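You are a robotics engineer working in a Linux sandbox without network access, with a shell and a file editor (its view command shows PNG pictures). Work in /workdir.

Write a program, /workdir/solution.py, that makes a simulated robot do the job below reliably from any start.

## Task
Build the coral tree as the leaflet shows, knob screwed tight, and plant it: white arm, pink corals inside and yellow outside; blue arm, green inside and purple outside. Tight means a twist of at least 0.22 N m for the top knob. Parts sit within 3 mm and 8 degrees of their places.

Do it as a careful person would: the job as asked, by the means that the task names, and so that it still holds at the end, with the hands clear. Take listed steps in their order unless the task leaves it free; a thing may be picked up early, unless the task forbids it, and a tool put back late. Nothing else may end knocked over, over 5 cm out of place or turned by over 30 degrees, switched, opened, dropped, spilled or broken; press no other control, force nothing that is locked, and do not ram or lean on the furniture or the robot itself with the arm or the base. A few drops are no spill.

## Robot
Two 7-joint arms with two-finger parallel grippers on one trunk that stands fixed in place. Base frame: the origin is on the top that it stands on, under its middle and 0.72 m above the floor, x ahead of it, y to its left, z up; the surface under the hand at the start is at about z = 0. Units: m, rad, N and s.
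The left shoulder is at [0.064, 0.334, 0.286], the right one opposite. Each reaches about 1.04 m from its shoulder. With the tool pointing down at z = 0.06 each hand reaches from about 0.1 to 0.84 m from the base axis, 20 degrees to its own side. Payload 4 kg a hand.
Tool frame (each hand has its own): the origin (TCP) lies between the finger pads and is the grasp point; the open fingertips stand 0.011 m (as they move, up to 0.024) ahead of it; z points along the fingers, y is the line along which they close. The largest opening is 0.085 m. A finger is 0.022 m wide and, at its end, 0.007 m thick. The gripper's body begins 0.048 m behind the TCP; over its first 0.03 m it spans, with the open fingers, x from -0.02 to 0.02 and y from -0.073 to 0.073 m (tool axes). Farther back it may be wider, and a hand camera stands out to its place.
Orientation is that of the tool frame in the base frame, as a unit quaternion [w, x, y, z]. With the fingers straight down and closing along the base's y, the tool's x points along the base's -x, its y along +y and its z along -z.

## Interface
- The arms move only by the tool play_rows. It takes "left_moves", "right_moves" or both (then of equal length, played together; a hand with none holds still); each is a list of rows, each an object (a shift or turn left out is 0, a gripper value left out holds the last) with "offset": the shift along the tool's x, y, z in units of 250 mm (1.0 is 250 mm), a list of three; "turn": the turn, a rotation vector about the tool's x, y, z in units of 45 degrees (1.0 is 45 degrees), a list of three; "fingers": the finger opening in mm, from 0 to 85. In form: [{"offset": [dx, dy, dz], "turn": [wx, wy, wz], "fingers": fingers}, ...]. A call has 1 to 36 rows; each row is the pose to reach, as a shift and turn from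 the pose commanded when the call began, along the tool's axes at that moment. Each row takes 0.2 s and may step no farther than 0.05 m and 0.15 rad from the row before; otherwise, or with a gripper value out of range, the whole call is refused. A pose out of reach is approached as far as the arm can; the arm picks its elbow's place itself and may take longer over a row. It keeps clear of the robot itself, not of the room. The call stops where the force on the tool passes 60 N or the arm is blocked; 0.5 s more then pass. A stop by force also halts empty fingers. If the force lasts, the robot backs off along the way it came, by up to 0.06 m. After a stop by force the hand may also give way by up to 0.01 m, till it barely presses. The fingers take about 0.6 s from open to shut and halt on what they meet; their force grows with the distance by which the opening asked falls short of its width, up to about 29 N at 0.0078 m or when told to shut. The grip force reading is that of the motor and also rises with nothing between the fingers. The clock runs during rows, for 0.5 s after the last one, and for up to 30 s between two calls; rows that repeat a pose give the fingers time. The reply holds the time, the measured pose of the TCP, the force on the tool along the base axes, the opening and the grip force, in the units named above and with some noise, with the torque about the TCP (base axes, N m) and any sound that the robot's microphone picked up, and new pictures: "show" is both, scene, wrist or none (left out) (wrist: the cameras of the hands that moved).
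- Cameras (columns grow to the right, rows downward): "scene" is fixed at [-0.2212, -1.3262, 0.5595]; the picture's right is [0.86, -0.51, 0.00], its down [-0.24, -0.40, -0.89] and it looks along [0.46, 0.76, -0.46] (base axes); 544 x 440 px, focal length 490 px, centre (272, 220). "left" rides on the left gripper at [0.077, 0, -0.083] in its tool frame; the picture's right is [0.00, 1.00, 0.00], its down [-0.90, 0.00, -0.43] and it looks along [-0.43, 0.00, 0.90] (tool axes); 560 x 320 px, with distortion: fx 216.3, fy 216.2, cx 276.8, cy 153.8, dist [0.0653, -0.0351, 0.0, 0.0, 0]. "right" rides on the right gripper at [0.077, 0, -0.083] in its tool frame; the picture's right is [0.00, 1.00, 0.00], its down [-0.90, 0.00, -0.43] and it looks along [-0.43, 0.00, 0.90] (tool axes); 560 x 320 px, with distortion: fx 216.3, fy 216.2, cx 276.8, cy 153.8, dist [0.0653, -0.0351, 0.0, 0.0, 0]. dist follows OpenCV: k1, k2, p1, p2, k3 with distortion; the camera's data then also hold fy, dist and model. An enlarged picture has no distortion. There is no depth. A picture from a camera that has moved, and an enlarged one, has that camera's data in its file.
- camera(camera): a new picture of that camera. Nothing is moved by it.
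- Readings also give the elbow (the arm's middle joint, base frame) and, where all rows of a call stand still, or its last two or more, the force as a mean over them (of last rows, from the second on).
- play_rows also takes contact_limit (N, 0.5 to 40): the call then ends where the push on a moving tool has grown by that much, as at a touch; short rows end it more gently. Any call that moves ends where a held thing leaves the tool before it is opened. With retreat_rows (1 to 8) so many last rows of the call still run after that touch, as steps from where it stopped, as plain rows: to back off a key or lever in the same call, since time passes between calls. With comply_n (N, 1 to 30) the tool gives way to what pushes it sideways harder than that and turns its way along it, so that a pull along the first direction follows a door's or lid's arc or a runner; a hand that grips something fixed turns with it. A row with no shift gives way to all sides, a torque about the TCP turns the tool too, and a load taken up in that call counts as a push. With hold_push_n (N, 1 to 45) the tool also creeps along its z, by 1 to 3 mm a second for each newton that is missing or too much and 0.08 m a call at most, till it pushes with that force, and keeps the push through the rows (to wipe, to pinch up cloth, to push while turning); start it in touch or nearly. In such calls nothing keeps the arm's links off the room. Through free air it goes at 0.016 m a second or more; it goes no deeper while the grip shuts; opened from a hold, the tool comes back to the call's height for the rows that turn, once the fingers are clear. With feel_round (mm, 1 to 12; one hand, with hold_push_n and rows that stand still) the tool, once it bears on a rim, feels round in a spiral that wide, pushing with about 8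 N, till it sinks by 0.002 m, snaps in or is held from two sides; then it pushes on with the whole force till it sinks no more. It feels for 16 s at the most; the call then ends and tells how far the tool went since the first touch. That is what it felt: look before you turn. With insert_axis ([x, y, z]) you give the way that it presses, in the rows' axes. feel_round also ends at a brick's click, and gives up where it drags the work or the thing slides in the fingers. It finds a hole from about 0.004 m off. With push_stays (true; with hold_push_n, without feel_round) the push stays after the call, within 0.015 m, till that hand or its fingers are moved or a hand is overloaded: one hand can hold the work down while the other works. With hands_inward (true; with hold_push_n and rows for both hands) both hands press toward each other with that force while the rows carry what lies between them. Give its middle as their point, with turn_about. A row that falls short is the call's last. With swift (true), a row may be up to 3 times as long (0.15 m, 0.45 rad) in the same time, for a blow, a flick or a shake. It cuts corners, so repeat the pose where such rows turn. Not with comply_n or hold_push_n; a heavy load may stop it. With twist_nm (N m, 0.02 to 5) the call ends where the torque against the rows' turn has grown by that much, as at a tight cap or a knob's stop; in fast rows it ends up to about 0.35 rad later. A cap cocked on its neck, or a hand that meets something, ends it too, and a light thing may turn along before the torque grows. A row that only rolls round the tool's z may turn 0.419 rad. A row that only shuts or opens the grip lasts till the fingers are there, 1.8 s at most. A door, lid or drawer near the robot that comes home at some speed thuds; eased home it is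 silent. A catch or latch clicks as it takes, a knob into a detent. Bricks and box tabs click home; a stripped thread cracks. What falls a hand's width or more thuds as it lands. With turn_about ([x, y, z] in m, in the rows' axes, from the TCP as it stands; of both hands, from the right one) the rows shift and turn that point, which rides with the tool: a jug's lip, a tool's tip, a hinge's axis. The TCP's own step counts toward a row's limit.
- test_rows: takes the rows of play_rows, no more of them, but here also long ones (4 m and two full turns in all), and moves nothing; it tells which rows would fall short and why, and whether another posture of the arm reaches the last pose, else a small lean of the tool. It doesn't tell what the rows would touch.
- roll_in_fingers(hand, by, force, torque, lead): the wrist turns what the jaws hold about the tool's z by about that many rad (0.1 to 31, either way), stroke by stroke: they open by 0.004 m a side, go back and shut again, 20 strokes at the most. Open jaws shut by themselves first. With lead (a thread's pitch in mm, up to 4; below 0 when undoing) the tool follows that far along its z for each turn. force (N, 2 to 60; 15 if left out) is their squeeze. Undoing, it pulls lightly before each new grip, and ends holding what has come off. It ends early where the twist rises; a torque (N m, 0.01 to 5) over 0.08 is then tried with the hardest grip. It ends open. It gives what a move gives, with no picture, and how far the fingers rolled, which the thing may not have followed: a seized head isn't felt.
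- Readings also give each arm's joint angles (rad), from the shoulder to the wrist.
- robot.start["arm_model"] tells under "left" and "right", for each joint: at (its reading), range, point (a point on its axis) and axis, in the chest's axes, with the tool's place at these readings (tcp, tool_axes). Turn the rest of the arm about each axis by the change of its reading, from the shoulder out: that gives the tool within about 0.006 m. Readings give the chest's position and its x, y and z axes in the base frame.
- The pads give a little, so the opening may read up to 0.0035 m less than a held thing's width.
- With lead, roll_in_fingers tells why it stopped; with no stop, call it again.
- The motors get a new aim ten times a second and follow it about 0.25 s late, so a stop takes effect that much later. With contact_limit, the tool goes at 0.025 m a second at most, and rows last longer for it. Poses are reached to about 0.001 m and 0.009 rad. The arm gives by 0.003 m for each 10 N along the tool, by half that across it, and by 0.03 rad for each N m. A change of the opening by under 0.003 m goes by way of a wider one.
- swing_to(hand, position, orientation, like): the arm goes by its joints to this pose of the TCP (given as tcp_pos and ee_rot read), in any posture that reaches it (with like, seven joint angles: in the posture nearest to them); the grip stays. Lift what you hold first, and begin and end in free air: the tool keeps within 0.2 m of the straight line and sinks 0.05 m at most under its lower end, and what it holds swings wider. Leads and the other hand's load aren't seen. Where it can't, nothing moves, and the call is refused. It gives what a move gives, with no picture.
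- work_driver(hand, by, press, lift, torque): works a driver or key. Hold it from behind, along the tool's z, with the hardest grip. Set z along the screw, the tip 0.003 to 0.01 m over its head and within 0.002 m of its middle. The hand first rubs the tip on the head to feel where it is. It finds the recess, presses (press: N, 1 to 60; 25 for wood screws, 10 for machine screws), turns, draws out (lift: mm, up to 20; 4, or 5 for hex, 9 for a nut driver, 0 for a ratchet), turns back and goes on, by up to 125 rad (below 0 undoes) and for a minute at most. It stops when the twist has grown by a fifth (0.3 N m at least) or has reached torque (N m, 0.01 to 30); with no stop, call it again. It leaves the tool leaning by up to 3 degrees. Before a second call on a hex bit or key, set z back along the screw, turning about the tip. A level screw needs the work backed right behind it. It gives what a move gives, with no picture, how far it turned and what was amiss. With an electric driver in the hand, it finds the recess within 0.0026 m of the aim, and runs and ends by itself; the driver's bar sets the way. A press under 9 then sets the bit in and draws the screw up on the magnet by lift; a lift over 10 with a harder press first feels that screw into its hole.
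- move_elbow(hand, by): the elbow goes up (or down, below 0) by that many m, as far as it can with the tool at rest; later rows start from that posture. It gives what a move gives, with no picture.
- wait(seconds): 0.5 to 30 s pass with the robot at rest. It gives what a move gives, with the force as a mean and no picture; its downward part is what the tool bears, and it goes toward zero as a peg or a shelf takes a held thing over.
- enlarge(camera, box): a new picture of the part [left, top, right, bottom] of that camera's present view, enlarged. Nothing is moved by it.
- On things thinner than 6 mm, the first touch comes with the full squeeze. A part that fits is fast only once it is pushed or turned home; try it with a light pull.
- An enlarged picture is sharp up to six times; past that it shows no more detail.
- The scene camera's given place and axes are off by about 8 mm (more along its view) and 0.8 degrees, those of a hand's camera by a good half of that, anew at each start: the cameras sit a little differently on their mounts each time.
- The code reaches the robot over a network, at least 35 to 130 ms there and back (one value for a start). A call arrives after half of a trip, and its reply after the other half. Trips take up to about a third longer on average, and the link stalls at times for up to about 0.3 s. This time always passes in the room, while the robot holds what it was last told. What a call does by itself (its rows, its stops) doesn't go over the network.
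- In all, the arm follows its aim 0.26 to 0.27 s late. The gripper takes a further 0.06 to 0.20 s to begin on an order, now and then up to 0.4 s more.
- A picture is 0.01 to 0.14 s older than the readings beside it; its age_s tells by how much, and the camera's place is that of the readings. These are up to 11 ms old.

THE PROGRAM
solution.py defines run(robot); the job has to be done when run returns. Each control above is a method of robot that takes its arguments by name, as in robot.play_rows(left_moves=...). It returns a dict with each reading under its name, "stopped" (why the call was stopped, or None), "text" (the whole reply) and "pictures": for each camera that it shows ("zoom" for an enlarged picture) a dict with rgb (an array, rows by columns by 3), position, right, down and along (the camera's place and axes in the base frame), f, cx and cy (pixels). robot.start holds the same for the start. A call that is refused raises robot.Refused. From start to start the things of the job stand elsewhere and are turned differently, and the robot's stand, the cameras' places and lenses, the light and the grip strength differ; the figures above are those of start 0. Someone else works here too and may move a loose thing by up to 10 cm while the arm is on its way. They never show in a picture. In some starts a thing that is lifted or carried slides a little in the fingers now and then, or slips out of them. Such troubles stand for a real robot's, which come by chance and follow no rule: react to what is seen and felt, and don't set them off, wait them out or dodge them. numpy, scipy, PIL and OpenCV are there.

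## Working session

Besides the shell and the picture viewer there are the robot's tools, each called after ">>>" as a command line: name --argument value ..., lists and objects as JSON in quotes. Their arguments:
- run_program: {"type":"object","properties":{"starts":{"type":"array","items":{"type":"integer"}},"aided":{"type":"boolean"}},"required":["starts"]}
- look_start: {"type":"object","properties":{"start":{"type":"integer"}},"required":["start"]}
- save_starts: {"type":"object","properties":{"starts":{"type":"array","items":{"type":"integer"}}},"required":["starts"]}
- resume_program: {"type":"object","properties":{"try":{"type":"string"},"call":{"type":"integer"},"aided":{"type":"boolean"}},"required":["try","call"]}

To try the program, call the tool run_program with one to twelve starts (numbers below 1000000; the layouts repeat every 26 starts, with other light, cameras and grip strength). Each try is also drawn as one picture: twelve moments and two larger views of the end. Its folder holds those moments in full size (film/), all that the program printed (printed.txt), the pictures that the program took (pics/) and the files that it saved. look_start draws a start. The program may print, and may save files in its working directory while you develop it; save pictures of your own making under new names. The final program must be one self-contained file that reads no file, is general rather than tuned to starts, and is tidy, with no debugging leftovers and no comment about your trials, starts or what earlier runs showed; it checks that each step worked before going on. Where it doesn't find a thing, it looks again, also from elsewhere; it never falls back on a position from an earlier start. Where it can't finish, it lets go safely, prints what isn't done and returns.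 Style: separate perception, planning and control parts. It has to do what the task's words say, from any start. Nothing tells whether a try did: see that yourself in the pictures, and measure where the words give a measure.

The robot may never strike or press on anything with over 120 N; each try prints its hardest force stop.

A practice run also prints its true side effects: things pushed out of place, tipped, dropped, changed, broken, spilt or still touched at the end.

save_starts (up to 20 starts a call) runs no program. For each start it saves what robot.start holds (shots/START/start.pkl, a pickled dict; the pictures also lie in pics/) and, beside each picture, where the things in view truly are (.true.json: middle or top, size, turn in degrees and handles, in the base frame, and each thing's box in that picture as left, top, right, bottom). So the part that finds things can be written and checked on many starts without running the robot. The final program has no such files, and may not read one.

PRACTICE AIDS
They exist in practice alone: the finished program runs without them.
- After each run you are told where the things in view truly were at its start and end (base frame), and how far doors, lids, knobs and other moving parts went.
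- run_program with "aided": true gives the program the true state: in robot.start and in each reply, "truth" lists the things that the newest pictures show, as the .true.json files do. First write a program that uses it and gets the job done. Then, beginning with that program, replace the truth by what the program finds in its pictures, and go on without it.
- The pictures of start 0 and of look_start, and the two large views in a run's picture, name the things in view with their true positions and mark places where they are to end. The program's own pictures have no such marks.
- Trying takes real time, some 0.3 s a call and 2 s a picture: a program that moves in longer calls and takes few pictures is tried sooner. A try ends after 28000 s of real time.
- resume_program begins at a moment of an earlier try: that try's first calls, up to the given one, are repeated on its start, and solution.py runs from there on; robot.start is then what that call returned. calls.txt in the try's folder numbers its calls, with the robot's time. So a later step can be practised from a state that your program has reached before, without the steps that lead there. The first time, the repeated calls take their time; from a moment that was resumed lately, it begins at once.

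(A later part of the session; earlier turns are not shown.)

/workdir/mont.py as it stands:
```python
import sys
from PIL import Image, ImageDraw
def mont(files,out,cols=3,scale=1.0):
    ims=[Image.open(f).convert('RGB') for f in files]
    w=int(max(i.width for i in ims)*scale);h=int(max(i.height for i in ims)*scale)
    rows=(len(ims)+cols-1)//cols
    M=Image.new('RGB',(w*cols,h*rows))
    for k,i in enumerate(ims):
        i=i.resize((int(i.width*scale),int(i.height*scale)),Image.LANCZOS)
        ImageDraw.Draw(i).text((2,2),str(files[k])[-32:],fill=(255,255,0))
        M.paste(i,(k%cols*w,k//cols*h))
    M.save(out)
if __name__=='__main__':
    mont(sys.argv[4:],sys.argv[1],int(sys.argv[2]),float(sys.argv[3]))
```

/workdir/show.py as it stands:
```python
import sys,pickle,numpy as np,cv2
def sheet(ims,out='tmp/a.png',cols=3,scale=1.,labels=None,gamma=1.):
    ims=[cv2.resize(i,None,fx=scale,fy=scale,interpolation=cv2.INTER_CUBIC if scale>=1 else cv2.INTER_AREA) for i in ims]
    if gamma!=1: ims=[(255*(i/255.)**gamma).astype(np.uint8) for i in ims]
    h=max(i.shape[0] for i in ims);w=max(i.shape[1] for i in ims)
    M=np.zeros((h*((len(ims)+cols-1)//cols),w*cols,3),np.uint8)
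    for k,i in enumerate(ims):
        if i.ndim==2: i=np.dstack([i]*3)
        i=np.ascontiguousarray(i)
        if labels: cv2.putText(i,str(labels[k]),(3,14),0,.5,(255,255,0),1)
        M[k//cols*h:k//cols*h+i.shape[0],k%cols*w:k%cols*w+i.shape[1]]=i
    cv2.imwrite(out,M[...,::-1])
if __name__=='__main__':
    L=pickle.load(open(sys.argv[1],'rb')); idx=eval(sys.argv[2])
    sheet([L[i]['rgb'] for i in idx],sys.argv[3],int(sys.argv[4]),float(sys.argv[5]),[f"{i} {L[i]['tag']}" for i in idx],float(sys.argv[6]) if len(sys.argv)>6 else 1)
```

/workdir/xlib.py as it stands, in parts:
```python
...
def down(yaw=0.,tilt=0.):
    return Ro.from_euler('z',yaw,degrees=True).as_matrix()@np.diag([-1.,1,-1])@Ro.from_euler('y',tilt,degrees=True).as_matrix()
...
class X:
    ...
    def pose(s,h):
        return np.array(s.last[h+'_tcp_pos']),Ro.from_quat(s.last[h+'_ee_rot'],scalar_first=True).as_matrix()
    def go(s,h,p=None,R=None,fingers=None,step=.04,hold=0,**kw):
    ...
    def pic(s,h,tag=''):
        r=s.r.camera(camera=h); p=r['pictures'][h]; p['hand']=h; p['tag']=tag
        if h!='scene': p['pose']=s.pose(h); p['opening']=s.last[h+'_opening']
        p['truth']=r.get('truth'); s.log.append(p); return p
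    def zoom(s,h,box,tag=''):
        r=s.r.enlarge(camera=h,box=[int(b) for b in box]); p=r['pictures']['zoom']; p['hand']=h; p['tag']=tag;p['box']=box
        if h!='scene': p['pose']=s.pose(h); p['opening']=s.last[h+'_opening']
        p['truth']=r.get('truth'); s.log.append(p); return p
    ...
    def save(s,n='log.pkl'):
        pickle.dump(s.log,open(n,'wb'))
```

```bash
cd /workdir; cat xlib.py > solution.py; cat >> solution.py <<'E'
def run(robot):
    x=X(robot); h='right'; x.scene=robot.start['pictures']['scene']
    print([a for a in dir(robot) if not a.startswith('_')])
    def rel(r,h):
        p=r['pictures'][h]; t,R=x.pose(h); Rc=np.array([p['right'],p['down'],p['along']]).T
        print('   mount',(R.T@(p['position']-t)*1e3).round(2),Ro.from_matrix(R.T@Rc).as_euler('zxy'))
    rel(x.go('left',[.46,.25,.36],down(),show='wrist'),'left')
    rel(x.go('left',[.46,.25,.36],down(-90),show='wrist'),'left')
    rel(x.go(h,[.33,-.58,.30],down(0,0),show='wrist'),h)
    rel(x.go(h,[.33,-.58,.30],down(180,0),show='wrist'),h)
    for i in range(6):
        r=robot.wait(seconds=.5); print(r['t'],r['right_tcp_pos'],r['right_ee_rot'],r['right_force'],r['right_torque'])
    print(r['text'])
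    def test(h,poses):
        p0,R0=x.pose(h); t0=time.time()
        rows=[{'offset':list(R0.T@(np.array(p)-p0)/.25),'turn':list(Ro.from_matrix(R0.T@R).as_rotvec()/(np.pi/4))} for p,R in poses]
        try:
            r=robot.test_rows(**{h+'_moves':rows}); print('TEST',round(time.time()-t0,1),r)
        except robot.Refused as e: print('REF',e)
    test(h,[([.33,-.4,.3],down(180)),([.33,-.4,.05],down(180))])
    test(h,[([.16,-.366,.3],down(180)),([.16,-.366,.03],down(180))])
    test(h,[([.16,-.366,.3],down(166,-35)),([.16,-.366,.03],down(166,-35))])
    test(h,[([.13,-.33,.3],down(180,-40)),([.13,-.33,.03],down(180,-40))])
    test(h,[([.3,0,.3],down(180)),([.11,0.02,.3],down(180)),([.11,0.02,.03],down(180))])
    test(h,[([.3,0,.3],down(180)),([.05,0.02,.3],down(180)),([.05,0.02,.03],down(180))])
    test('left',[([.16,-.366,.1],down(-90)),([.16,-.366,.03],down(-90))])
    t0=time.time()
    r=robot.swing_to(hand=h,position=[.4,-.2,.3],orientation=list(Ro.from_matrix(down(90)).as_quat(scalar_first=True)),like=[.36,.2,0,1.6,0,1.3,-1.9]); print(r['text'],time.time()-t0)
E
cat > ba0.py <<'E'
import pickle,numpy as np,cv2
from scipy.spatial.transform import Rotation as Ro
from scipy.optimize import least_squares
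np.set_printoptions(precision=4,suppress=True,linewidth=200)
L=pickle.load(open('runs/005_start0/log.pkl','rb'))
def proj(p,P,m):
    Rc=np.array([p['right'],p['down'],p['along']]); v=(np.atleast_2d(P)-p['position'])@Rc.T
    v=Ro.from_rotvec(m[3:6]).inv().apply(v-m[:3]); return p['f']*(1+m[6])*v[:,:2]/v[:,2:]+[p['cx'],p['cy']]
obs=[(2,0,(321.5,118)),(7,0,(326,199)),(12,0,(337.5,220)),(22,0,(238,242.5)),
(2,1,(105,96)),(2,2,(105,184)),(2,3,(507,94)),(2,4,(507,183)),(3,3,(353,52)),(3,4,(354,208.5)),(8,3,(365,91)),(8,4,(348,231)),(13,4,(418,186.5)),(24,2,(288,139)),(24,1,(279,287)),(6,1,(185,149.5)),(6,2,(189,191.5)),(11,1,(261,73)),(11,2,(219,98)),(21,4,(165,160)),(21,3,(169,206))]
P0=np.array([[.297,-.527,.185],[.281,-.6,.03],[.313,-.6,.03],[.281,-.457,.03],[.313,-.457,.03]])
def res(x): return np.concatenate([proj(L[i],x[7:].reshape(-1,3)[k],x)[0]-uv for i,k,uv in obs]+[x[6:7]*1e4])
r=least_squares(res,np.r_[np.zeros(7),P0.ravel()],x_scale=1e-3); print(r.x[:7],r.x[7:].reshape(-1,3),r.fun.round(1))
E
python3 ba0.py
```

```text
[ 0.0029  0.0029  0.0337  0.0305 -0.0264 -0.009  -0.    ] [[ 0.2902 -0.5209  0.1673]
 [ 0.2745 -0.589   0.0128]
 [ 0.3056 -0.5888  0.0129]
 [ 0.2713 -0.4578  0.0266]
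 [ 0.2933 -0.4579  0.0257]] [  0.7   3.2   0.1  -2.1   0.4   1.3   2.    2.   18.4  10.5  17.3  10.4  -0.5   2.2  -1.8 -20.2  -0.1   3.2  -3.3 -36.4   3.8  -1.1   6.5 -36.2 -74.5  48.4  14.2   3.6  15.3   3.9   9.5  -5.    9.1
  -5.1   7.9   2.5   8.7   2.2  14.8  23.5  12.2  10.1  -0. ]
```

>>> run_program --starts '[0]' --aided true

```text
start 0: the program ran to its end; ended at 29 s after 18 calls; force stops 0; side effects: none; picture: runs/006_start0/film.png
truly, at the start (base frame, m): ballast weight middle [0.162, -0.366, 0.008], turned -104.0 degrees; ballast weight middle [0.395, -0.311, 0.008], turned -84.0 degrees; long collar middle [0.105, -0.747, 0.025], turned -65.0 degrees; white arm middle [0.248, -0.917, 0.006], turned -6.0 degrees; long collar middle [0.161, -0.674, 0.025], turned -97.0 degrees; blue arm middle [0.273, -0.825, 0.006], turned 1.0 degrees; short collar middle [0.298, -0.75, 0.013], turned -85.0 degrees; number tag middle [0.337, -0.678, 0.004], turned -88.0 degrees; pink coral middle [0.186, -0.188, 0.033], turned -103.0 degrees; pink coral middle [0.304, -0.158, 0.033], turned -53.0 degrees; yellow coral middle [0.356, -0.171, 0.041], turned -103.0 degrees; yellow coral middle [0.238, -0.2, 0.041], turned -53.0 degrees; green coral middle [0.199, -0.133, 0.029], turned -103.0 degrees; green coral middle [0.291, -0.213, 0.029], turned -53.0 degrees; purple coral middle [0.251, -0.146, 0.037], turned -103.0 degrees; purple coral middle [0.343, -0.225, 0.037], turned -53.0 degrees
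truly, at the end (base frame, m): ballast weight middle [0.162, -0.366, 0.008], turned -104.0 degrees; ballast weight middle [0.395, -0.311, 0.008], turned -84.0 degrees; long collar middle [0.105, -0.747, 0.025], turned -65.0 degrees; white arm middle [0.248, -0.917, 0.006], turned -6.0 degrees; long collar middle [0.161, -0.674, 0.025], turned -97.0 degrees; blue arm middle [0.273, -0.825, 0.006], turned 1.0 degrees; short collar middle [0.298, -0.75, 0.013], turned -85.0 degrees; number tag middle [0.337, -0.678, 0.004], turned -88.0 degrees; pink coral middle [0.186, -0.188, 0.033], turned -103.0 degrees; pink coral middle [0.304, -0.158, 0.033], turned -53.0 degrees; yellow coral middle [0.356, -0.171, 0.041], turned -103.0 degrees; yellow coral middle [0.238, -0.2, 0.041], turned -53.0 degrees; green coral middle [0.199, -0.133, 0.029], turned -103.0 degrees; green coral middle [0.291, -0.213, 0.029], turned -53.0 degrees; purple coral middle [0.251, -0.146, 0.037], turned -103.0 degrees; purple coral middle [0.343, -0.225, 0.037], turned -53.0 degrees
oot_top_z': [0.0, 0.012]}, {'name': 'long collar', 'centre': [0.161, -0.674, 0.025], 'size': [0.03, 0.03, 0.05], 'yaw': -97.0, 'tilt': 0, 'foot_top_z': [0.0, 0.05]}, {'name': 'blue arm', 'centre': [0.273, -0.825, 0.006], 'size': [0.26, 0.036, 0.012], 'yaw': 1.0, 'tilt': 0, 'foot_top_z': [0.0, 0.012]}, {'name': 'short collar', 'centre': [0.298, -0.75, 0.013], 'size': [0.03, 0.03, 0.025], 'yaw': -85.0, 'tilt': 0, 'foot_top_z': [0.0, 0.025]}, {'name': 'number tag', 'centre': [0.337, -0.678, 0.004], 'size': [0.048, 0.048, 0.008], 'yaw': -88.0, 'tilt': 0, 'foot_top_z': [0.0, 0.008]}, {'name': 'pink coral', 'centre': [0.186, -0.188, 0.033], 'size': [0.028, 0.028, 0.054], 'yaw': -103.0, 'tilt': 0, 'foot_top_z': [0.006, 0.06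]}, {'name': 'pink coral', 'centre': [0.304, -0.158, 0.033], 'size': [0.028, 0.028, 0.054], 'yaw': -53.0, 'tilt': 0, 'foot_top_z': [0.006, 0.06]}, {'name': 'yellow coral', 'centre': [0.356, -0.171, 0.041], 'size': [0.028, 0.029, 0.069], 'yaw': -103.0, 'tilt': 0, 'foot_top_z': [0.006, 0.075]}, {'name': 'yellow coral', 'centre': [0.238, -0.2, 0.041], 'size': [0.028, 0.029, 0.069], 'yaw': -53.0, 'tilt': 0, 'foot_top_z': [0.006, 0.075]}, {'name': 'green coral', 'centre': [0.199, -0.133, 0.029], 'size': [0.028, 0.028, 0.046], 'yaw': -103.0, 'tilt': 0, 'foot_top_z': [0.006, 0.052]}, {'name': 'green coral', 'centre': [0.291, -0.213, 0.029], 'size': [0.028, 0.028, 0.046], 'yaw': -53.0, 'tilt': 0, 'foot_top_z': [0.006, 0.052]}, {'name': 'purple coral', 'centre': [0.251, -0.146, 0.037], 'size': [0.031, 0.028, 0.061], 'yaw': -103.0, 'tilt': 0, 'foot_top_z': [0.006, 0.067]}, {'name': 'purple coral', 'centre': [0.343, -0.225, 0.037], 'size': [0.031, 0.028, 0.061], 'yaw': -53.0, 'tilt': 0, 'foot_top_z': [0.006, 0.067]}], 'pictures': {}}
t: 29.2
left_tcp_pos: [0.4571, 0.2497, 0.3591]
left_ee_rot: [-0.001, 0.532, 0.847, 0.001]
left_force: [-0.3, 0.4, -0.2]
left_torque: [-0.06, 0.0, -0.01]
left_opening: 0.0855
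left_grasp_force: 0.0
left_joint angles: [-0.492, 0.997, -2.039, 1.412, 1.004, 2.051, 3.061]
left_elbow: [0.3606, 0.508, 0.5207]
right_tcp_pos: [0.3999, -0.2003, 0.2995]
right_ee_rot: [-0.001, -0.706, 0.708, -0.001]
right_force: [-0.8, -0.2, 0.1]
right_torque: [0.01, 0.01, 0.04]
right_opening: 0.0852
right_grasp_force: 0.1
right_joint angles: [0.255, 0.155, -0.127, 1.716, 0.023, 1.272, -1.958]
right_elbow: [0.1253, -0.3203, 0.7045]
chest position: [-0.0001, -0.0001, 0.2858]
chest axes: [[1.0, 0.0, 0.0], [0.0, 1.0, 0.0], [0.0, 0.0, 1.0]] 6.034158945083618
```

```bash
cd /workdir; head -c 4500 runs/006_start0/printed.txt
```

```text
['Refused', 'start']
left t 2.8 at [0.4623 0.2493 0.36  ] err [ 2.3 -0.7  0. ] [0. 0. 0.] F [0.5, 1.3, -0.3] [0.02, 0.01, 0.0] op 0.0855 0.0 q [0.375, 0.23, 0.237, 1.428, -0.054, 1.489, 3.004] None
   mount [ 76.2   1.  -81.9] [ 1.5703 -0.0003 -0.4475]
left t 6.9 at [0.4571 0.2497 0.3592] err [-2.9 -0.3 -0.8] [0.0029 0.     0.4491] F [0.1, -0.5, 0.2] [0.0, 0.02, 0.01] op 0.0855 0.0 q [-0.492, 0.997, -2.039, 1.414, 1.004, 2.051, 3.061] None
   mount [ 77.4    1.39 -81.99] [ 1.5714 -0.0013 -0.445 ]
right t 8.4 at [ 0.3304 -0.579   0.3   ] err [0.4 1.  0. ] [ 0.    -0.002  0.   ] F [0.2, -0.3, 0.3] [-0.01, 0.0, 0.0] op 0.0852 0.0 q [-0.396, 0.159, 0.415, 1.721, -0.068, 1.276, -2.316] None
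   mount [ 77.03   0.   -83.15] [ 1.5704 -0.0011 -0.4465]
right t 14.0 at [ 0.33   -0.5808  0.3006] err [ 0.  -0.8  0.6] [-0.006  0.     0.002] F [0.2, 0.0, 1.0] [0.01, -0.04, 0.02] op 0.0852 0.2 q [-0.663, 0.157, 0.101, 1.709, -0.012, 1.274, 0.77] None
   mount [ 76.1    0.45 -83.4 ] [ 1.5692  0.0006 -0.4438]
15.1 [0.33, -0.5807, 0.3004] [0.003, 1.0, 0.0, -0.001] [0.2, 0.1, 0.2] [0.01, -0.02, -0.01]
16.1 [0.33, -0.5807, 0.3005] [0.003, 1.0, 0.0, -0.001] [0.5, -0.3, -0.1] [0.01, -0.03, 0.0]
17.2 [0.33, -0.5807, 0.3005] [0.003, 1.0, 0.0, -0.001] [-0.1, 0.6, -0.7] [0.03, 0.01, -0.01]
18.2 [0.33, -0.5807, 0.3005] [0.003, 1.0, 0.0, -0.001] [-0.5, -0.4, 0.0] [-0.02, -0.02, -0.03]
19.2 [0.33, -0.5807, 0.3005] [0.003, 1.0, 0.0, -0.001] [0.1, -0.2, -0.5] [-0.02, 0.02, -0.02]
20.3 [0.33, -0.5807, 0.3005] [0.003, 1.0, 0.0, -0.001] [0.8, 0.4, 0.5] [0.02, -0.01, 0.0]
t: 20.3
left_tcp_pos: [0.4571, 0.2497, 0.3591]
left_ee_rot: [-0.002, 0.532, 0.847, 0.001]
left_force: [0.1, 0.2, -0.6]
left_mean force: [0.04, 0.12, -0.2]
left_torque: [-0.03, 0.01, 0.01]
left_opening: 0.0855
left_grasp_force: 0.0
left_joint angles: [-0.492, 0.997, -2.039, 1.412, 1.004, 2.051, 3.061]
left_elbow: [0.3643, 0.5093, 0.5164]
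right_tcp_pos: [0.33, -0.5807, 0.3005]
right_ee_rot: [0.003, 1.0, 0.0, -0.001]
right_force: [0.8, 0.4, 0.5]
right_mean force: [0.16, -0.1, 0.19]
right_torque: [0.02, -0.01, 0.0]
right_opening: 0.0852
right_grasp_force: 0.0
right_joint angles: [-0.661, 0.157, 0.103, 1.709, -0.012, 1.274, 0.766]
right_elbow: [0.1078, -0.3767, 0.7]
chest position: [-0.0001, -0.0001, 0.2858]
chest axes: [[1.0, 0.0, 0.0], [0.0, 1.0, 0.0], [0.0, 0.0, 1.0]]
TEST 0.2 {'stopped': None, 'text': 'every row is in reach', 'every row is in reach': '', 'truth': [{'name': 'ballast weight', 'centre': [0.162, -0.366, 0.008], 'size': [0.048, 0.06, 0.016], 'yaw': -104.0, 'tilt': 0, 'foot_top_z': [0.0, 0.016]}, {'name': 'ballast weight', 'centre': [0.395, -0.311, 0.008], 'size': [0.048, 0.06, 0.016], 'yaw': -84.0, 'tilt': 0, 'foot_top_z': [0.0, 0.016]}, {'name': 'long collar', 'centre': [0.105, -0.747, 0.025], 'size': [0.03, 0.03, 0.05], 'yaw': -65.0, 'tilt': 0, 'foot_top_z': [0.0, 0.05]}, {'name': 'white arm', 'centre': [0.248, -0.917, 0.006], 'size': [0.31, 0.036, 0.012], 'yaw': -6.0, 'tilt': 0, 'foot_top_z': [0.0, 0.012]}, {'name': 'long collar', 'centre': [0.161, -0.674, 0.025], 'size': [0.03, 0.03, 0.05], 'yaw': -97.0, 'tilt': 0, 'foot_top_z': [0.0, 0.05]}, {'name': 'blue arm', 'centre': [0.273, -0.825, 0.006], 'size': [0.26, 0.036, 0.012], 'yaw': 1.0, 'tilt': 0, 'foot_top_z': [0.0, 0.012]}, {'name': 'short collar', 'centre': [0.298, -0.75, 0.013], 'size': [0.03, 0.03, 0.025], 'yaw': -85.0, 'tilt': 0, 'foot_top_z': [0.0, 0.025]}, {'name': 'number tag', 'centre': [0.337, -0.678, 0.004], 'size': [0.048, 0.048, 0.008], 'yaw': -88.0, 'tilt': 0, 'foot_top_z': [0.0, 0.008]}, {'name': 'pink coral', 'centre': [0.186, -0.188, 0.033], 'size': [0.028, 0.028, 0.054], 'yaw': -103.0, 'tilt': 0, 'foot_top_z': [0.006,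 0.06]}, {'name': 'pink coral', 'centre': [0.304, -0.158, 0.033], 'size': [0.028, 0.028, 0.054], 'yaw': -53.0, 'tilt': 0, 'foot_top_z': [0.006, 0.06]}, {'name': 'yellow coral', 'centre': [0.356, -0.171, 0.041], 'size': [0.028, 0.029, 0.069], 'yaw': -103.0, 'tilt': 0, 'foot_top_z': [0.006, 0.075]}, {'name': 'yellow coral', 'centre': [0.238, -0.2, 0.041], 'size': [0.028, 0.029, 0.069], 'yaw': -53.0, 'tilt': 0, 'foot_top_z': [0.006, 0.075]}, {'name': 'green coral', 'centre': [0.199, -0.133, 0.029], 'size': [0.028, 0.028, 0.046], 'yaw': -103.0, 'tilt': 0, 'foot_top_z': [0.006, 0.052]}, {'name': 'green coral', 'centre': [0.291, -0.213, 0.029], 'size': [0.028, 0.028, 0.046], 'yaw': -53.0, 'tilt': 0, 'foot_top_z': [0.006, 0.052]}, {'name': 'purple coral', 'centre': [0.251, -0.146, 0.037], 'size
```

```bash
cd /workdir; grep -E "^(TEST|REF)" runs/006_start0/printed.txt | python3 -c "
import sys,re
for l in sys.stdin:
    d=eval(l[l.index('{'):]) if '{' in l else l
    print(l[:9], d['text'] if isinstance(d,dict) else d)"
sed -i 's/(13,4,(418,186.5))/(13,3,(418,186.5))/; s/(21,4,(165,160)),(21,3,(169,206))/(21,4,(165,160)),(21,3,(169,206)),(12,3,(448,100))/' ba0.py; python3 ba0.py
```

```text
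TEST 0.2  every row is in reach
TEST 0.5  right hand would fall short: row 2 (row 2: joint 4 at its end (1 is at the shoulder); short by 0.165 m and 0.0 rad; no clear posture reaches the last pose from here; it does with the tool turned by [0.0, 0.524, 0.0] rad about the base axes)
TEST 0.2  every row is in reach
TEST 0.2  every row is in reach
TEST 0.2  every row is in reach
TEST 1.1  right hand would fall short: row 3 (row 3: the arm would meet the robot's body; short by 0.066 m and 0.0 rad; no clear posture reaches the last pose from here)
TEST 0.3  left hand would fall short: row 1, 2 (row 1: the arm would meet the robot's body; short by 0.077 m and 0.052 rad; no clear posture reaches the last pose from here)
[ 0.0005  0.0009  0.0088  0.0061 -0.0027  0.006   0.    ] [[ 0.29   -0.5202  0.1837]
 [ 0.2738 -0.5918  0.0319]
 [ 0.3058 -0.5921  0.0316]
 [ 0.2743 -0.4482  0.0326]
 [ 0.3063 -0.4482  0.0324]] [ 0.2 -0.4 -0.1 -0.6 -0.6  0.9  0.5 -0.   0.4 -1.2  0.2 -0.1 -0.7  0.2 -0.3  0.7 -0.3 -0.4 -0.6  0.4  0.6  0.   0.6 -0.3 -0.4  0.   0.2 -0.   0.4 -0.4 -0.1  0.3 -0.2 -0.3 -0.3  0.7 -0.1  0.6 -0.4
  1.8 -0.7  0.1 -0.  -0.   0. ]
```

```bash
cd /workdir; python3 mont.py tmp/a.png 5 0.68 $(for i in $(seq 0 27) 52; do echo shots/$i/pics/000_right.png; done) $(for i in 3 4 6 8 10 11; do echo shots/$i/pics/000_left.png; done)
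```

```text
(no output)
```

View /workdir/tmp/a.png

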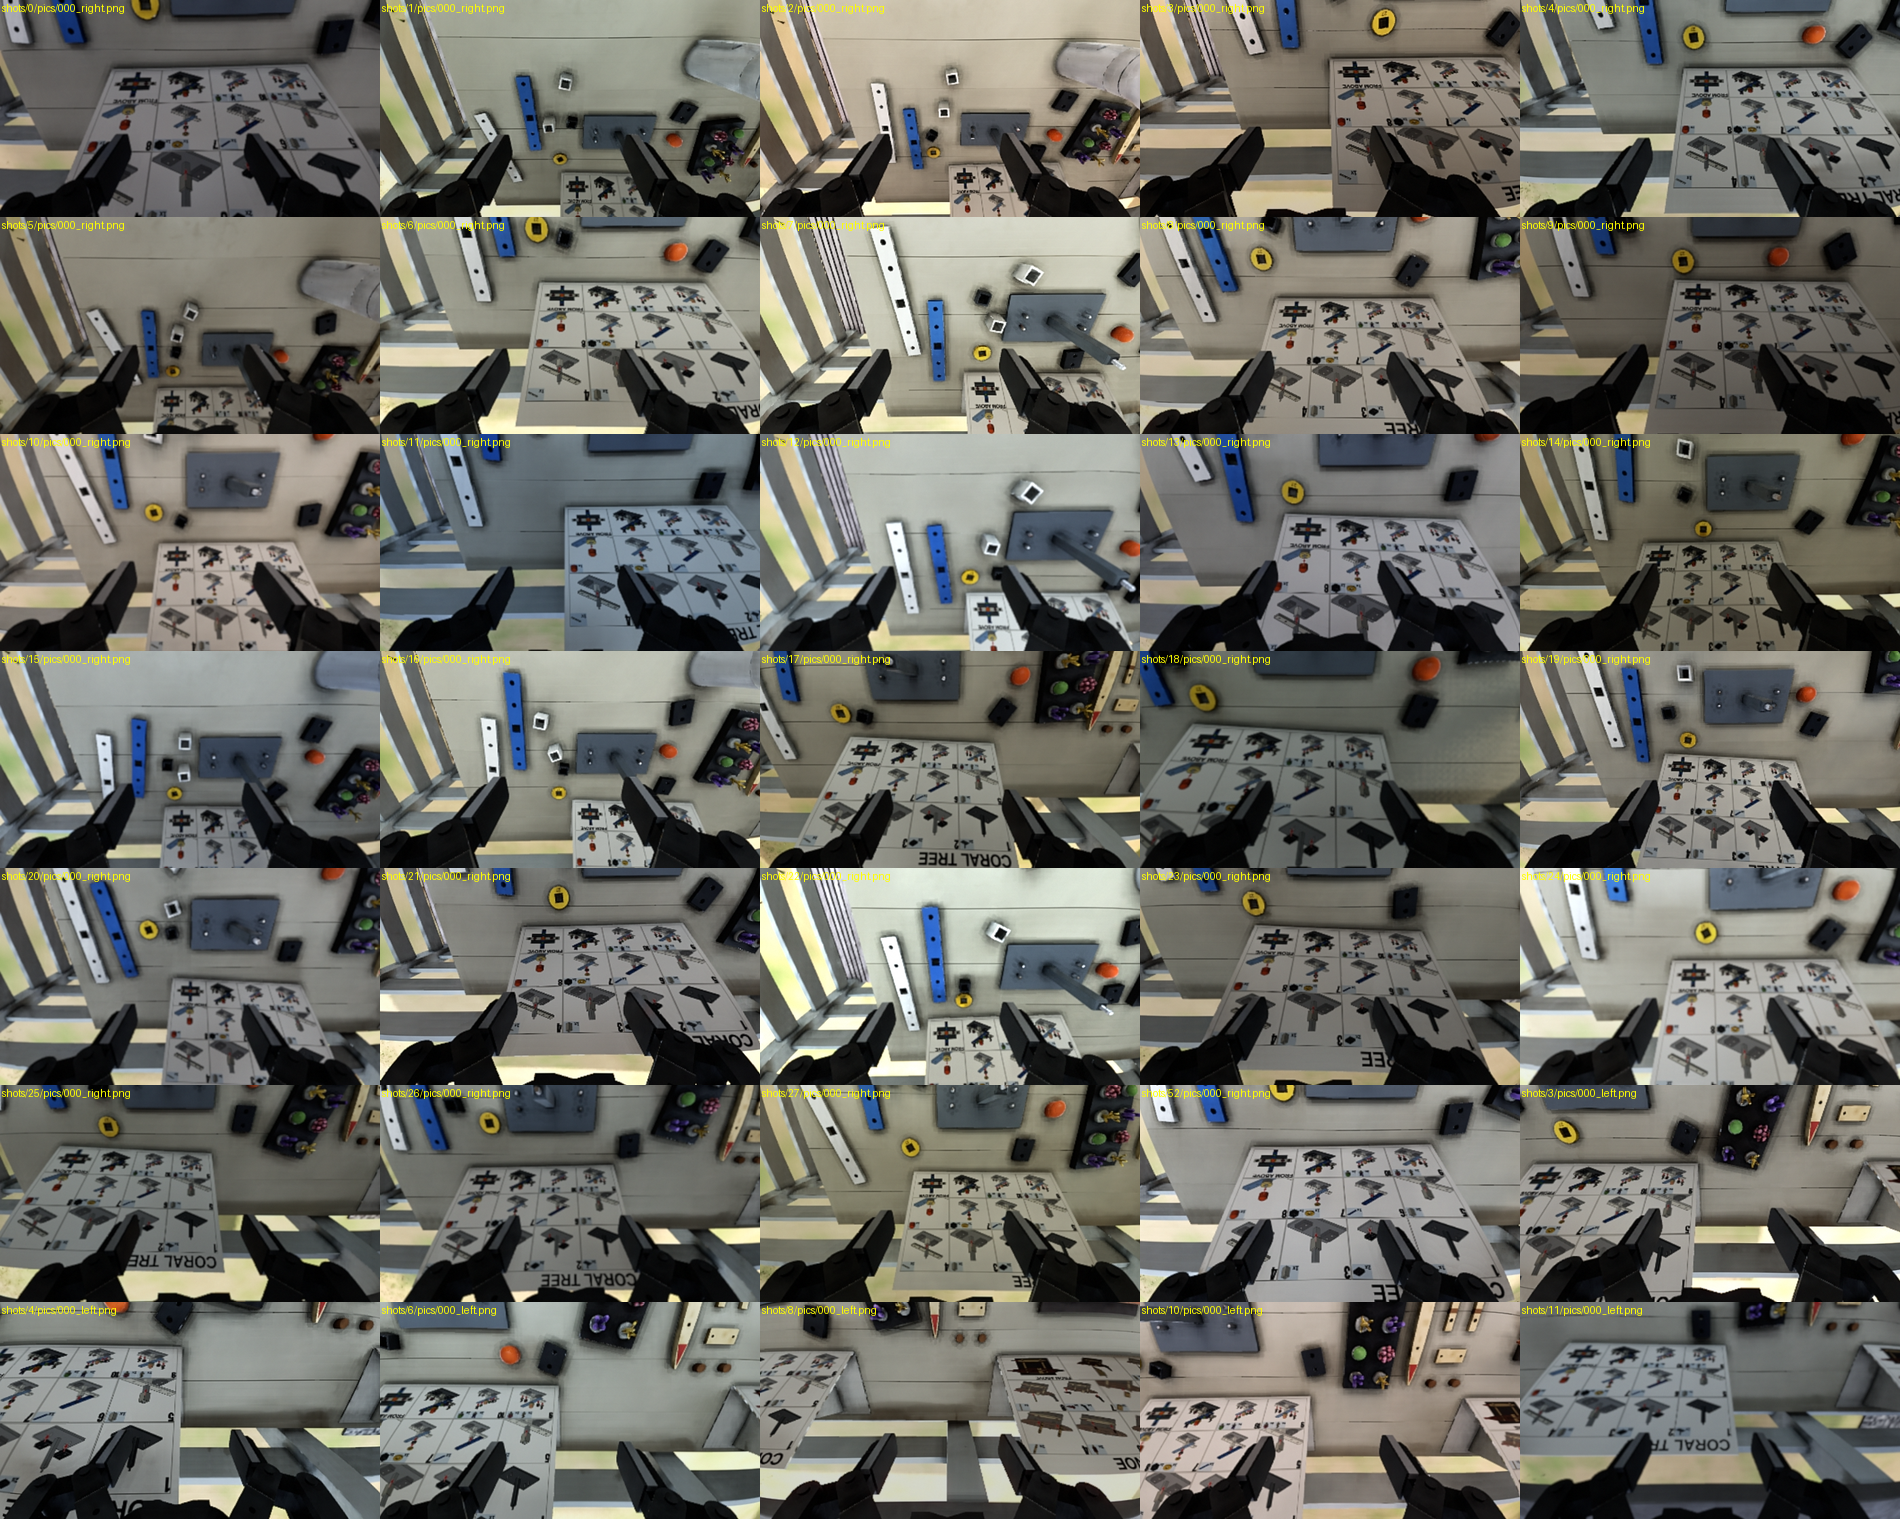

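```bash
cd /workdir; cat xlib.py > solution.py; cat >> solution.py <<'E'
def run(robot):
    import builtins,io,contextlib
    x=X(robot); t0=time.time()
    with contextlib.redirect_stdout(io.StringIO()) as f:
        for h,ys,sg in (('left',[.45,.2],1),('right',[-.8,-.55,-.3,-.05],-1)):
            p,R=x.pose(h); x.go(h,[p[0],p[1],.37])
            az=np.arctan2(ys[0]-.33*sg,.30)
            x.last=robot.swing_to(hand=h,position=[.225,ys[0],.37],orientation=list(Ro.from_matrix(down(180,25)).as_quat(scalar_first=True)),like=[-sg*az,.2,0,1.6,0,1.3,0])
            for y in ys:
                x.go(h,[.225,y,.37],down(180,25)); x.pic(h,'survey'); x.zoom(h,[150,50,410,260],'survey')
            if h=='left': x.go(h,[.225,.4,.37],down(180,25))
    open('moves.txt','w').write(f.getvalue())
    for p in x.log: p.pop('truth')
    x.save(); print(time.time()-t0)
E
```

```text
(no output)
```

>>> run_program --starts '[7,8,13,22]' --aided true

```text
start 7: the program ran to its end; ended at 31 s after 23 calls; force stops 0; side effects: none; picture: runs/007_start7/film.png
truly, at the start (base frame, m): ballast weight middle [0.17, -0.36, 0.008], turned -118.0 degrees; ballast weight middle [0.415, -0.424, 0.008], turned -83.0 degrees; long collar middle [0.178, -0.612, 0.025], turned -116.0 degrees; white arm middle [0.246, -0.893, 0.006], turned 7.0 degrees; long collar middle [0.29, -0.663, 0.025], turned -102.0 degrees; blue arm middle [0.369, -0.807, 0.006], turned 1.0 degrees; short collar middle [0.231, -0.696, 0.013], turned -105.0 degrees; number tag middle [0.398, -0.68, 0.004], turned -81.0 degrees; pink coral middle [0.208, -0.203, 0.033], turned -88.0 degrees; pink coral middle [0.313, -0.142, 0.033], turned -38.0 degrees; yellow coral middle [0.367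, -0.14, 0.041], turned -88.0 degrees; yellow coral middle [0.262, -0.2, 0.041], turned -38.0 degrees; green coral middle [0.205, -0.147, 0.029], turned -88.0 degrees; green coral middle [0.316, -0.198, 0.029], turned -38.0 degrees; purple coral middle [0.259, -0.145, 0.037], turned -88.0 degrees; purple coral middle [0.37, -0.196, 0.037], turned -38.0 degrees
truly, at the end (base frame, m): ballast weight middle [0.17, -0.36, 0.008], turned -118.0 degrees; ballast weight middle [0.415, -0.424, 0.008], turned -83.0 degrees; long collar middle [0.178, -0.612, 0.025], turned -116.0 degrees; white arm middle [0.246, -0.893, 0.006], turned 7.0 degrees; long collar middle [0.29, -0.663, 0.025], turned -102.0 degrees; blue arm middle [0.369, -0.807, 0.006], turned 1.0 degrees; short collar middle [0.231, -0.696, 0.013], turned -105.0 degrees; number tag middle [0.398, -0.68, 0.004], turned -81.0 degrees; pink coral middle [0.208, -0.203, 0.033], turned -88.0 degrees; pink coral middle [0.313, -0.142, 0.033], turned -38.0 degrees; yellow coral middle [0.367, -0.14, 0.041], turned -88.0 degrees; yellow coral middle [0.262, -0.2, 0.041], turned -38.0 degrees; green coral middle [0.205, -0.147, 0.029], turned -88.0 degrees; green coral middle [0.316, -0.198, 0.029], turned -38.0 degrees; purple coral middle [0.259, -0.145, 0.037], turned -88.0 degrees; purple coral middle [0.37, -0.196, 0.037], turned -38.0 degrees
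45.09524655342102

start 8: the program ran to its end; ended at 31 s after 23 calls; force stops 0; side effects: none; picture: runs/007_start8/film.png
truly, at the start (base frame, m): ballast weight middle [0.068, 0.134, 0.008], turned -72.0 degrees; ballast weight middle [0.352, 0.199, 0.008], turned -114.0 degrees; white arm middle [0.336, -0.348, 0.006], turned 3.0 degrees; long collar middle [0.137, -0.056, 0.025], turned -85.0 degrees; blue arm middle [0.272, -0.273, 0.006], turned 5.0 degrees; short collar middle [0.252, -0.128, 0.013], turned -120.0 degrees; number tag middle [0.325, -0.165, 0.004], turned -88.0 degrees; pink coral middle [0.179, 0.334, 0.033], turned -77.0 degrees; pink coral middle [0.271, 0.413, 0.033], turned -27.0 degrees; yellow coral middle [0.324, 0.425, 0.041], turned -77.0 degrees; yellow coral middle [0.231, 0.346, 0.041], turned -27.0 degrees; green coral middle [0.166, 0.389, 0.029], turned -77.0 degrees; green coral middle [0.284, 0.359, 0.029], turned -27.0 degrees; purple coral middle [0.219, 0.401, 0.037], turned -77.0 degrees; purple coral middle [0.337, 0.371, 0.037], turned -27.0 degrees; top knob middle [0.233, 0.187, 0.018], turned -114.0 degrees
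truly, at the end (base frame, m): ballast weight middle [0.068, 0.134, 0.008], turned -72.0 degrees; ballast weight middle [0.352, 0.199, 0.008], turned -114.0 degrees; long collar middle [0.046, -0.149, 0.025], turned -62.0 degrees; white arm middle [0.336, -0.348, 0.006], turned 3.0 degrees; long collar middle [0.137, -0.056, 0.025], turned -85.0 degrees; blue arm middle [0.272, -0.273, 0.006], turned 5.0 degrees; short collar middle [0.252, -0.128, 0.013], turned -120.0 degrees; number tag middle [0.325, -0.165, 0.004], turned -88.0 degrees; pink coral middle [0.179, 0.334, 0.033], turned -77.0 degrees; pink coral middle [0.271, 0.413, 0.033], turned -27.0 degrees; yellow coral middle [0.324, 0.425, 0.041], turned -77.0 degrees; yellow coral middle [0.231, 0.346, 0.041], turned -27.0 degrees; green coral middle [0.166, 0.389, 0.029], turned -77.0 degrees; green coral middle [0.284, 0.359, 0.029], turned -27.0 degrees; purple coral middle [0.219, 0.401, 0.037], turned -77.0 degrees; purple coral middle [0.337, 0.371, 0.037], turned -27.0 degrees
42.982277631759644

start 13: the program ran to its end; ended at 31 s after 23 calls; force stops 0; side effects: none; picture: runs/007_start13/film.png
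truly, at the start (base frame, m): ballast weight middle [0.164, -0.316, 0.008], turned -68.0 degrees; ballast weight middle [0.397, -0.326, 0.008], turned -84.0 degrees; white arm middle [0.233, -0.905, 0.006], turned 11.0 degrees; long collar middle [0.12, -0.686, 0.025], turned -122.0 degrees; blue arm middle [0.346, -0.805, 0.006], turned -2.0 degrees; short collar middle [0.266, -0.74, 0.013], turned -102.0 degrees; number tag middle [0.409, -0.691, 0.004], turned -103.0 degrees; pink coral middle [0.094, -0.223, 0.033], turned -72.0 degrees; pink coral middle [0.18, -0.137, 0.033], turned -22.0 degrees; yellow coral middle [0.231, -0.121, 0.041], turned -72.0 degrees; yellow coral middle [0.145, -0.207, 0.041], turned -22.0 degrees; green coral middle [0.197, -0.19, 0.029], turned -22.0 degrees; purple coral middle [0.128, -0.154, 0.037], turned -72.0 degrees; purple coral middle [0.248, -0.174, 0.037], turned -22.0 degrees; top knob middle [0.295, -0.311, 0.018], turned -110.0 degrees; leaflet middle [0.562, -0.509, 0.133], turned -92.0 degrees
truly, at the end (base frame, m): ballast weight middle [0.164, -0.316, 0.008], turned -68.0 degrees; ballast weight middle [0.397, -0.326, 0.008], turned -84.0 degrees; long collar middle [0.151, -0.749, 0.025], turned -87.0 degrees; white arm middle [0.233, -0.905, 0.006], turned 11.0 degrees; long collar middle [0.12, -0.686, 0.025], turned -122.0 degrees; blue arm middle [0.346, -0.805, 0.006], turned -2.0 degrees; short collar middle [0.266, -0.74, 0.013], turned -102.0 degrees; number tag middle [0.409, -0.691, 0.004], turned -103.0 degrees; pink coral middle [0.094, -0.223, 0.033], turned -72.0 degrees; pink coral middle [0.18, -0.137, 0.033], turned -22.0 degrees; yellow coral middle [0.231, -0.121, 0.041], turned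 -72.0 degrees; yellow coral middle [0.145, -0.207, 0.041], turned -22.0 degrees; green coral middle [0.077, -0.17, 0.029], turned -72.0 degrees; green coral middle [0.197, -0.19, 0.029], turned -22.0 degrees; purple coral middle [0.128, -0.154, 0.037], turned -72.0 degrees; purple coral middle [0.248, -0.174, 0.037], turned -22.0 degrees
46.883533239364624

start 22: the program ran to its end; ended at 31 s after 23 calls; force stops 0; side effects: none; picture: runs/007_start22/film.png
truly, at the start (base frame, m): ballast weight middle [0.195, -0.33, 0.008], turned -78.0 degrees; ballast weight middle [0.372, -0.308, 0.008], turned -82.0 degrees; long collar middle [0.046, -0.612, 0.025], turned -78.0 degrees; white arm middle [0.36, -0.907, 0.006], turned 6.0 degrees; long collar middle [0.191, -0.667, 0.025], turned -115.0 degrees; blue arm middle [0.27, -0.812, 0.006], turned 4.0 degrees; short collar middle [0.341, -0.732, 0.013], turned -93.0 degrees; number tag middle [0.398, -0.731, 0.004], turned -86.0 degrees; pink coral middle [0.216, -0.219, 0.033], turned -89.0 degrees; pink coral middle [0.322, -0.16, 0.033], turned -39.0 degrees; yellow coral middle [0.376, -0.159, 0.041], turned -89.0 degrees; yellow coral middle [0.27, -0.217, 0.041], turned -39.0 degrees; green coral middle [0.214, -0.163, 0.029], turned -89.0 degrees; green coral middle [0.324, -0.216, 0.029], turned -39.0 degrees; purple coral middle [0.268, -0.162, 0.037], turned -89.0 degrees; purple coral middle [0.378, -0.215, 0.037], turned -39.0 degrees
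truly, at the end (base frame, m): ballast weight middle [0.195, -0.33, 0.008], turned -78.0 degrees; ballast weight middle [0.372, -0.308, 0.008], turned -82.0 degrees; long collar middle [0.046, -0.612, 0.025], turned -78.0 degrees; white arm middle [0.36, -0.907, 0.006], turned 6.0 degrees; long collar middle [0.191, -0.667, 0.025], turned -115.0 degrees; blue arm middle [0.27, -0.812, 0.006], turned 4.0 degrees; short collar middle [0.341, -0.732, 0.013], turned -93.0 degrees; number tag middle [0.398, -0.731, 0.004], turned -86.0 degrees; pink coral middle [0.216, -0.219, 0.033], turned -89.0 degrees; pink coral middle [0.322, -0.16, 0.033], turned -39.0 degrees; yellow coral middle [0.376, -0.159, 0.041], turned -89.0 degrees; yellow coral middle [0.27, -0.217, 0.041], turned -39.0 degrees; green coral middle [0.214, -0.163, 0.029], turned -89.0 degrees; green coral middle [0.324, -0.216, 0.029], turned -39.0 degrees; purple coral middle [0.268, -0.162, 0.037], turned -89.0 degrees; purple coral middle [0.378, -0.215, 0.037], turned -39.0 degrees
41.27268147468567
```

```bash
cd /workdir; ls runs
```

```text
003_start0
004_start0
005_start0
006_start0
007_start13
007_start22
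007_start7
007_start8
```

```bash
cd /workdir; python3 - <<'E'
import pickle
from show import sheet
ims=[]
for s,idx in ((7,[4,6,8]),(8,[2,10,8]),(13,[4,8,10]),(22,[5,7,9])):
    L=pickle.load(open(f'runs/007_start{s}/log.pkl','rb')); ims+=[L[i]['rgb'] for i in idx]
sheet(ims,scale=1.1)
import json,glob
for s in range(26):
    seen={}
    for f in glob.glob(f'shots/{s}/pics/*.true.json'):
        for t in json.load(open(f))['things']:
            if not any(k in t['name'] for k in ('coral','collar','arm','tag','weight')): t.pop('box'); seen[t['name']+str(t['centre'])]=t
    for t in seen.values(): print(s,*t.values())
E
cut -c1-75,130-260 runs/007_start13/moves.txt
```

```text
4 top knob [0.401, -0.028, 0.018] [0.036, 0.036, 0.035] -69.0 0 [0.0, 0.035]
left t 1.2 at [ 0.3768 -0.0129  0.3699] err [ 0.7 -0.2 -0.1] [-0.002 -0.002852 0.1 q [0.73, 0.377, -0.148, 1.192, 0.054, 1.574, 2.274] None
left t 7.1 at [0.2244 0.4494 0.3702] err [-0.6 -0.6  0.2] [0.002  0.0031 0.52 0.1 q [-0.407, -0.562, 0.358, 2.082, -0.105, 1.269, 0.757] None
left t 9.2 at [0.225  0.1988 0.3695] err [ 0.  -1.2 -0.5] [0.0059 0.0007 0.0.1 q [-0.625, -0.855, -0.476, 2.047, -0.443, 1.44, 0.18] None
left t 11.1 at [0.2263 0.3996 0.3683] err [ 1.3 -0.4 -1.7] [-0.0085 -0.0051852 0.0 q [-0.435, -0.635, 0.199, 2.126, -0.147, 1.285, 0.637] None
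right t 12.3 at [ 0.4363 -0.6121  0.3687] err [ 0.1  0.7 -1.3] [-0.002 -0.0851 0.1 q [-0.469, 0.379, 0.283, 1.196, -0.103, 1.578, -2.409] None
right t 25.2 at [ 0.2259 -0.8004  0.37  ] err [ 0.9 -0.4  0. ] [ 0.0043  0. 0.0851 0.1 q [-1.543, 0.391, -0.068, 1.26, -0.412, 1.463, 1.518] None
right t 27.3 at [ 0.224  -0.5488  0.3671] err [-1.   1.2 -2.9] [-0.0054 -0.0.0851 0.1 q [-1.508, -0.218, -0.059, 1.948, -0.459, 1.37, 1.532] None
right t 29.4 at [ 0.2235 -0.301   0.37  ] err [-1.5 -1.   0. ] [-0.0087  0. 0.0851 0.0 q [-1.51, -0.88, -0.133, 2.126, -0.539, 1.782, 1.279] None
right t 30.9 at [ 0.2222 -0.1755  0.3712] err [  -2.8 -125.5    1.2] [-0.000] op 0.0851 0.0 q [-1.431, -1.157, -0.183, 2.025, -0.681, 2.049, 0.963] NoneTraceback (most recent call last):
  File "<stdin>", line 12, in <module>
KeyError: 'box'
```

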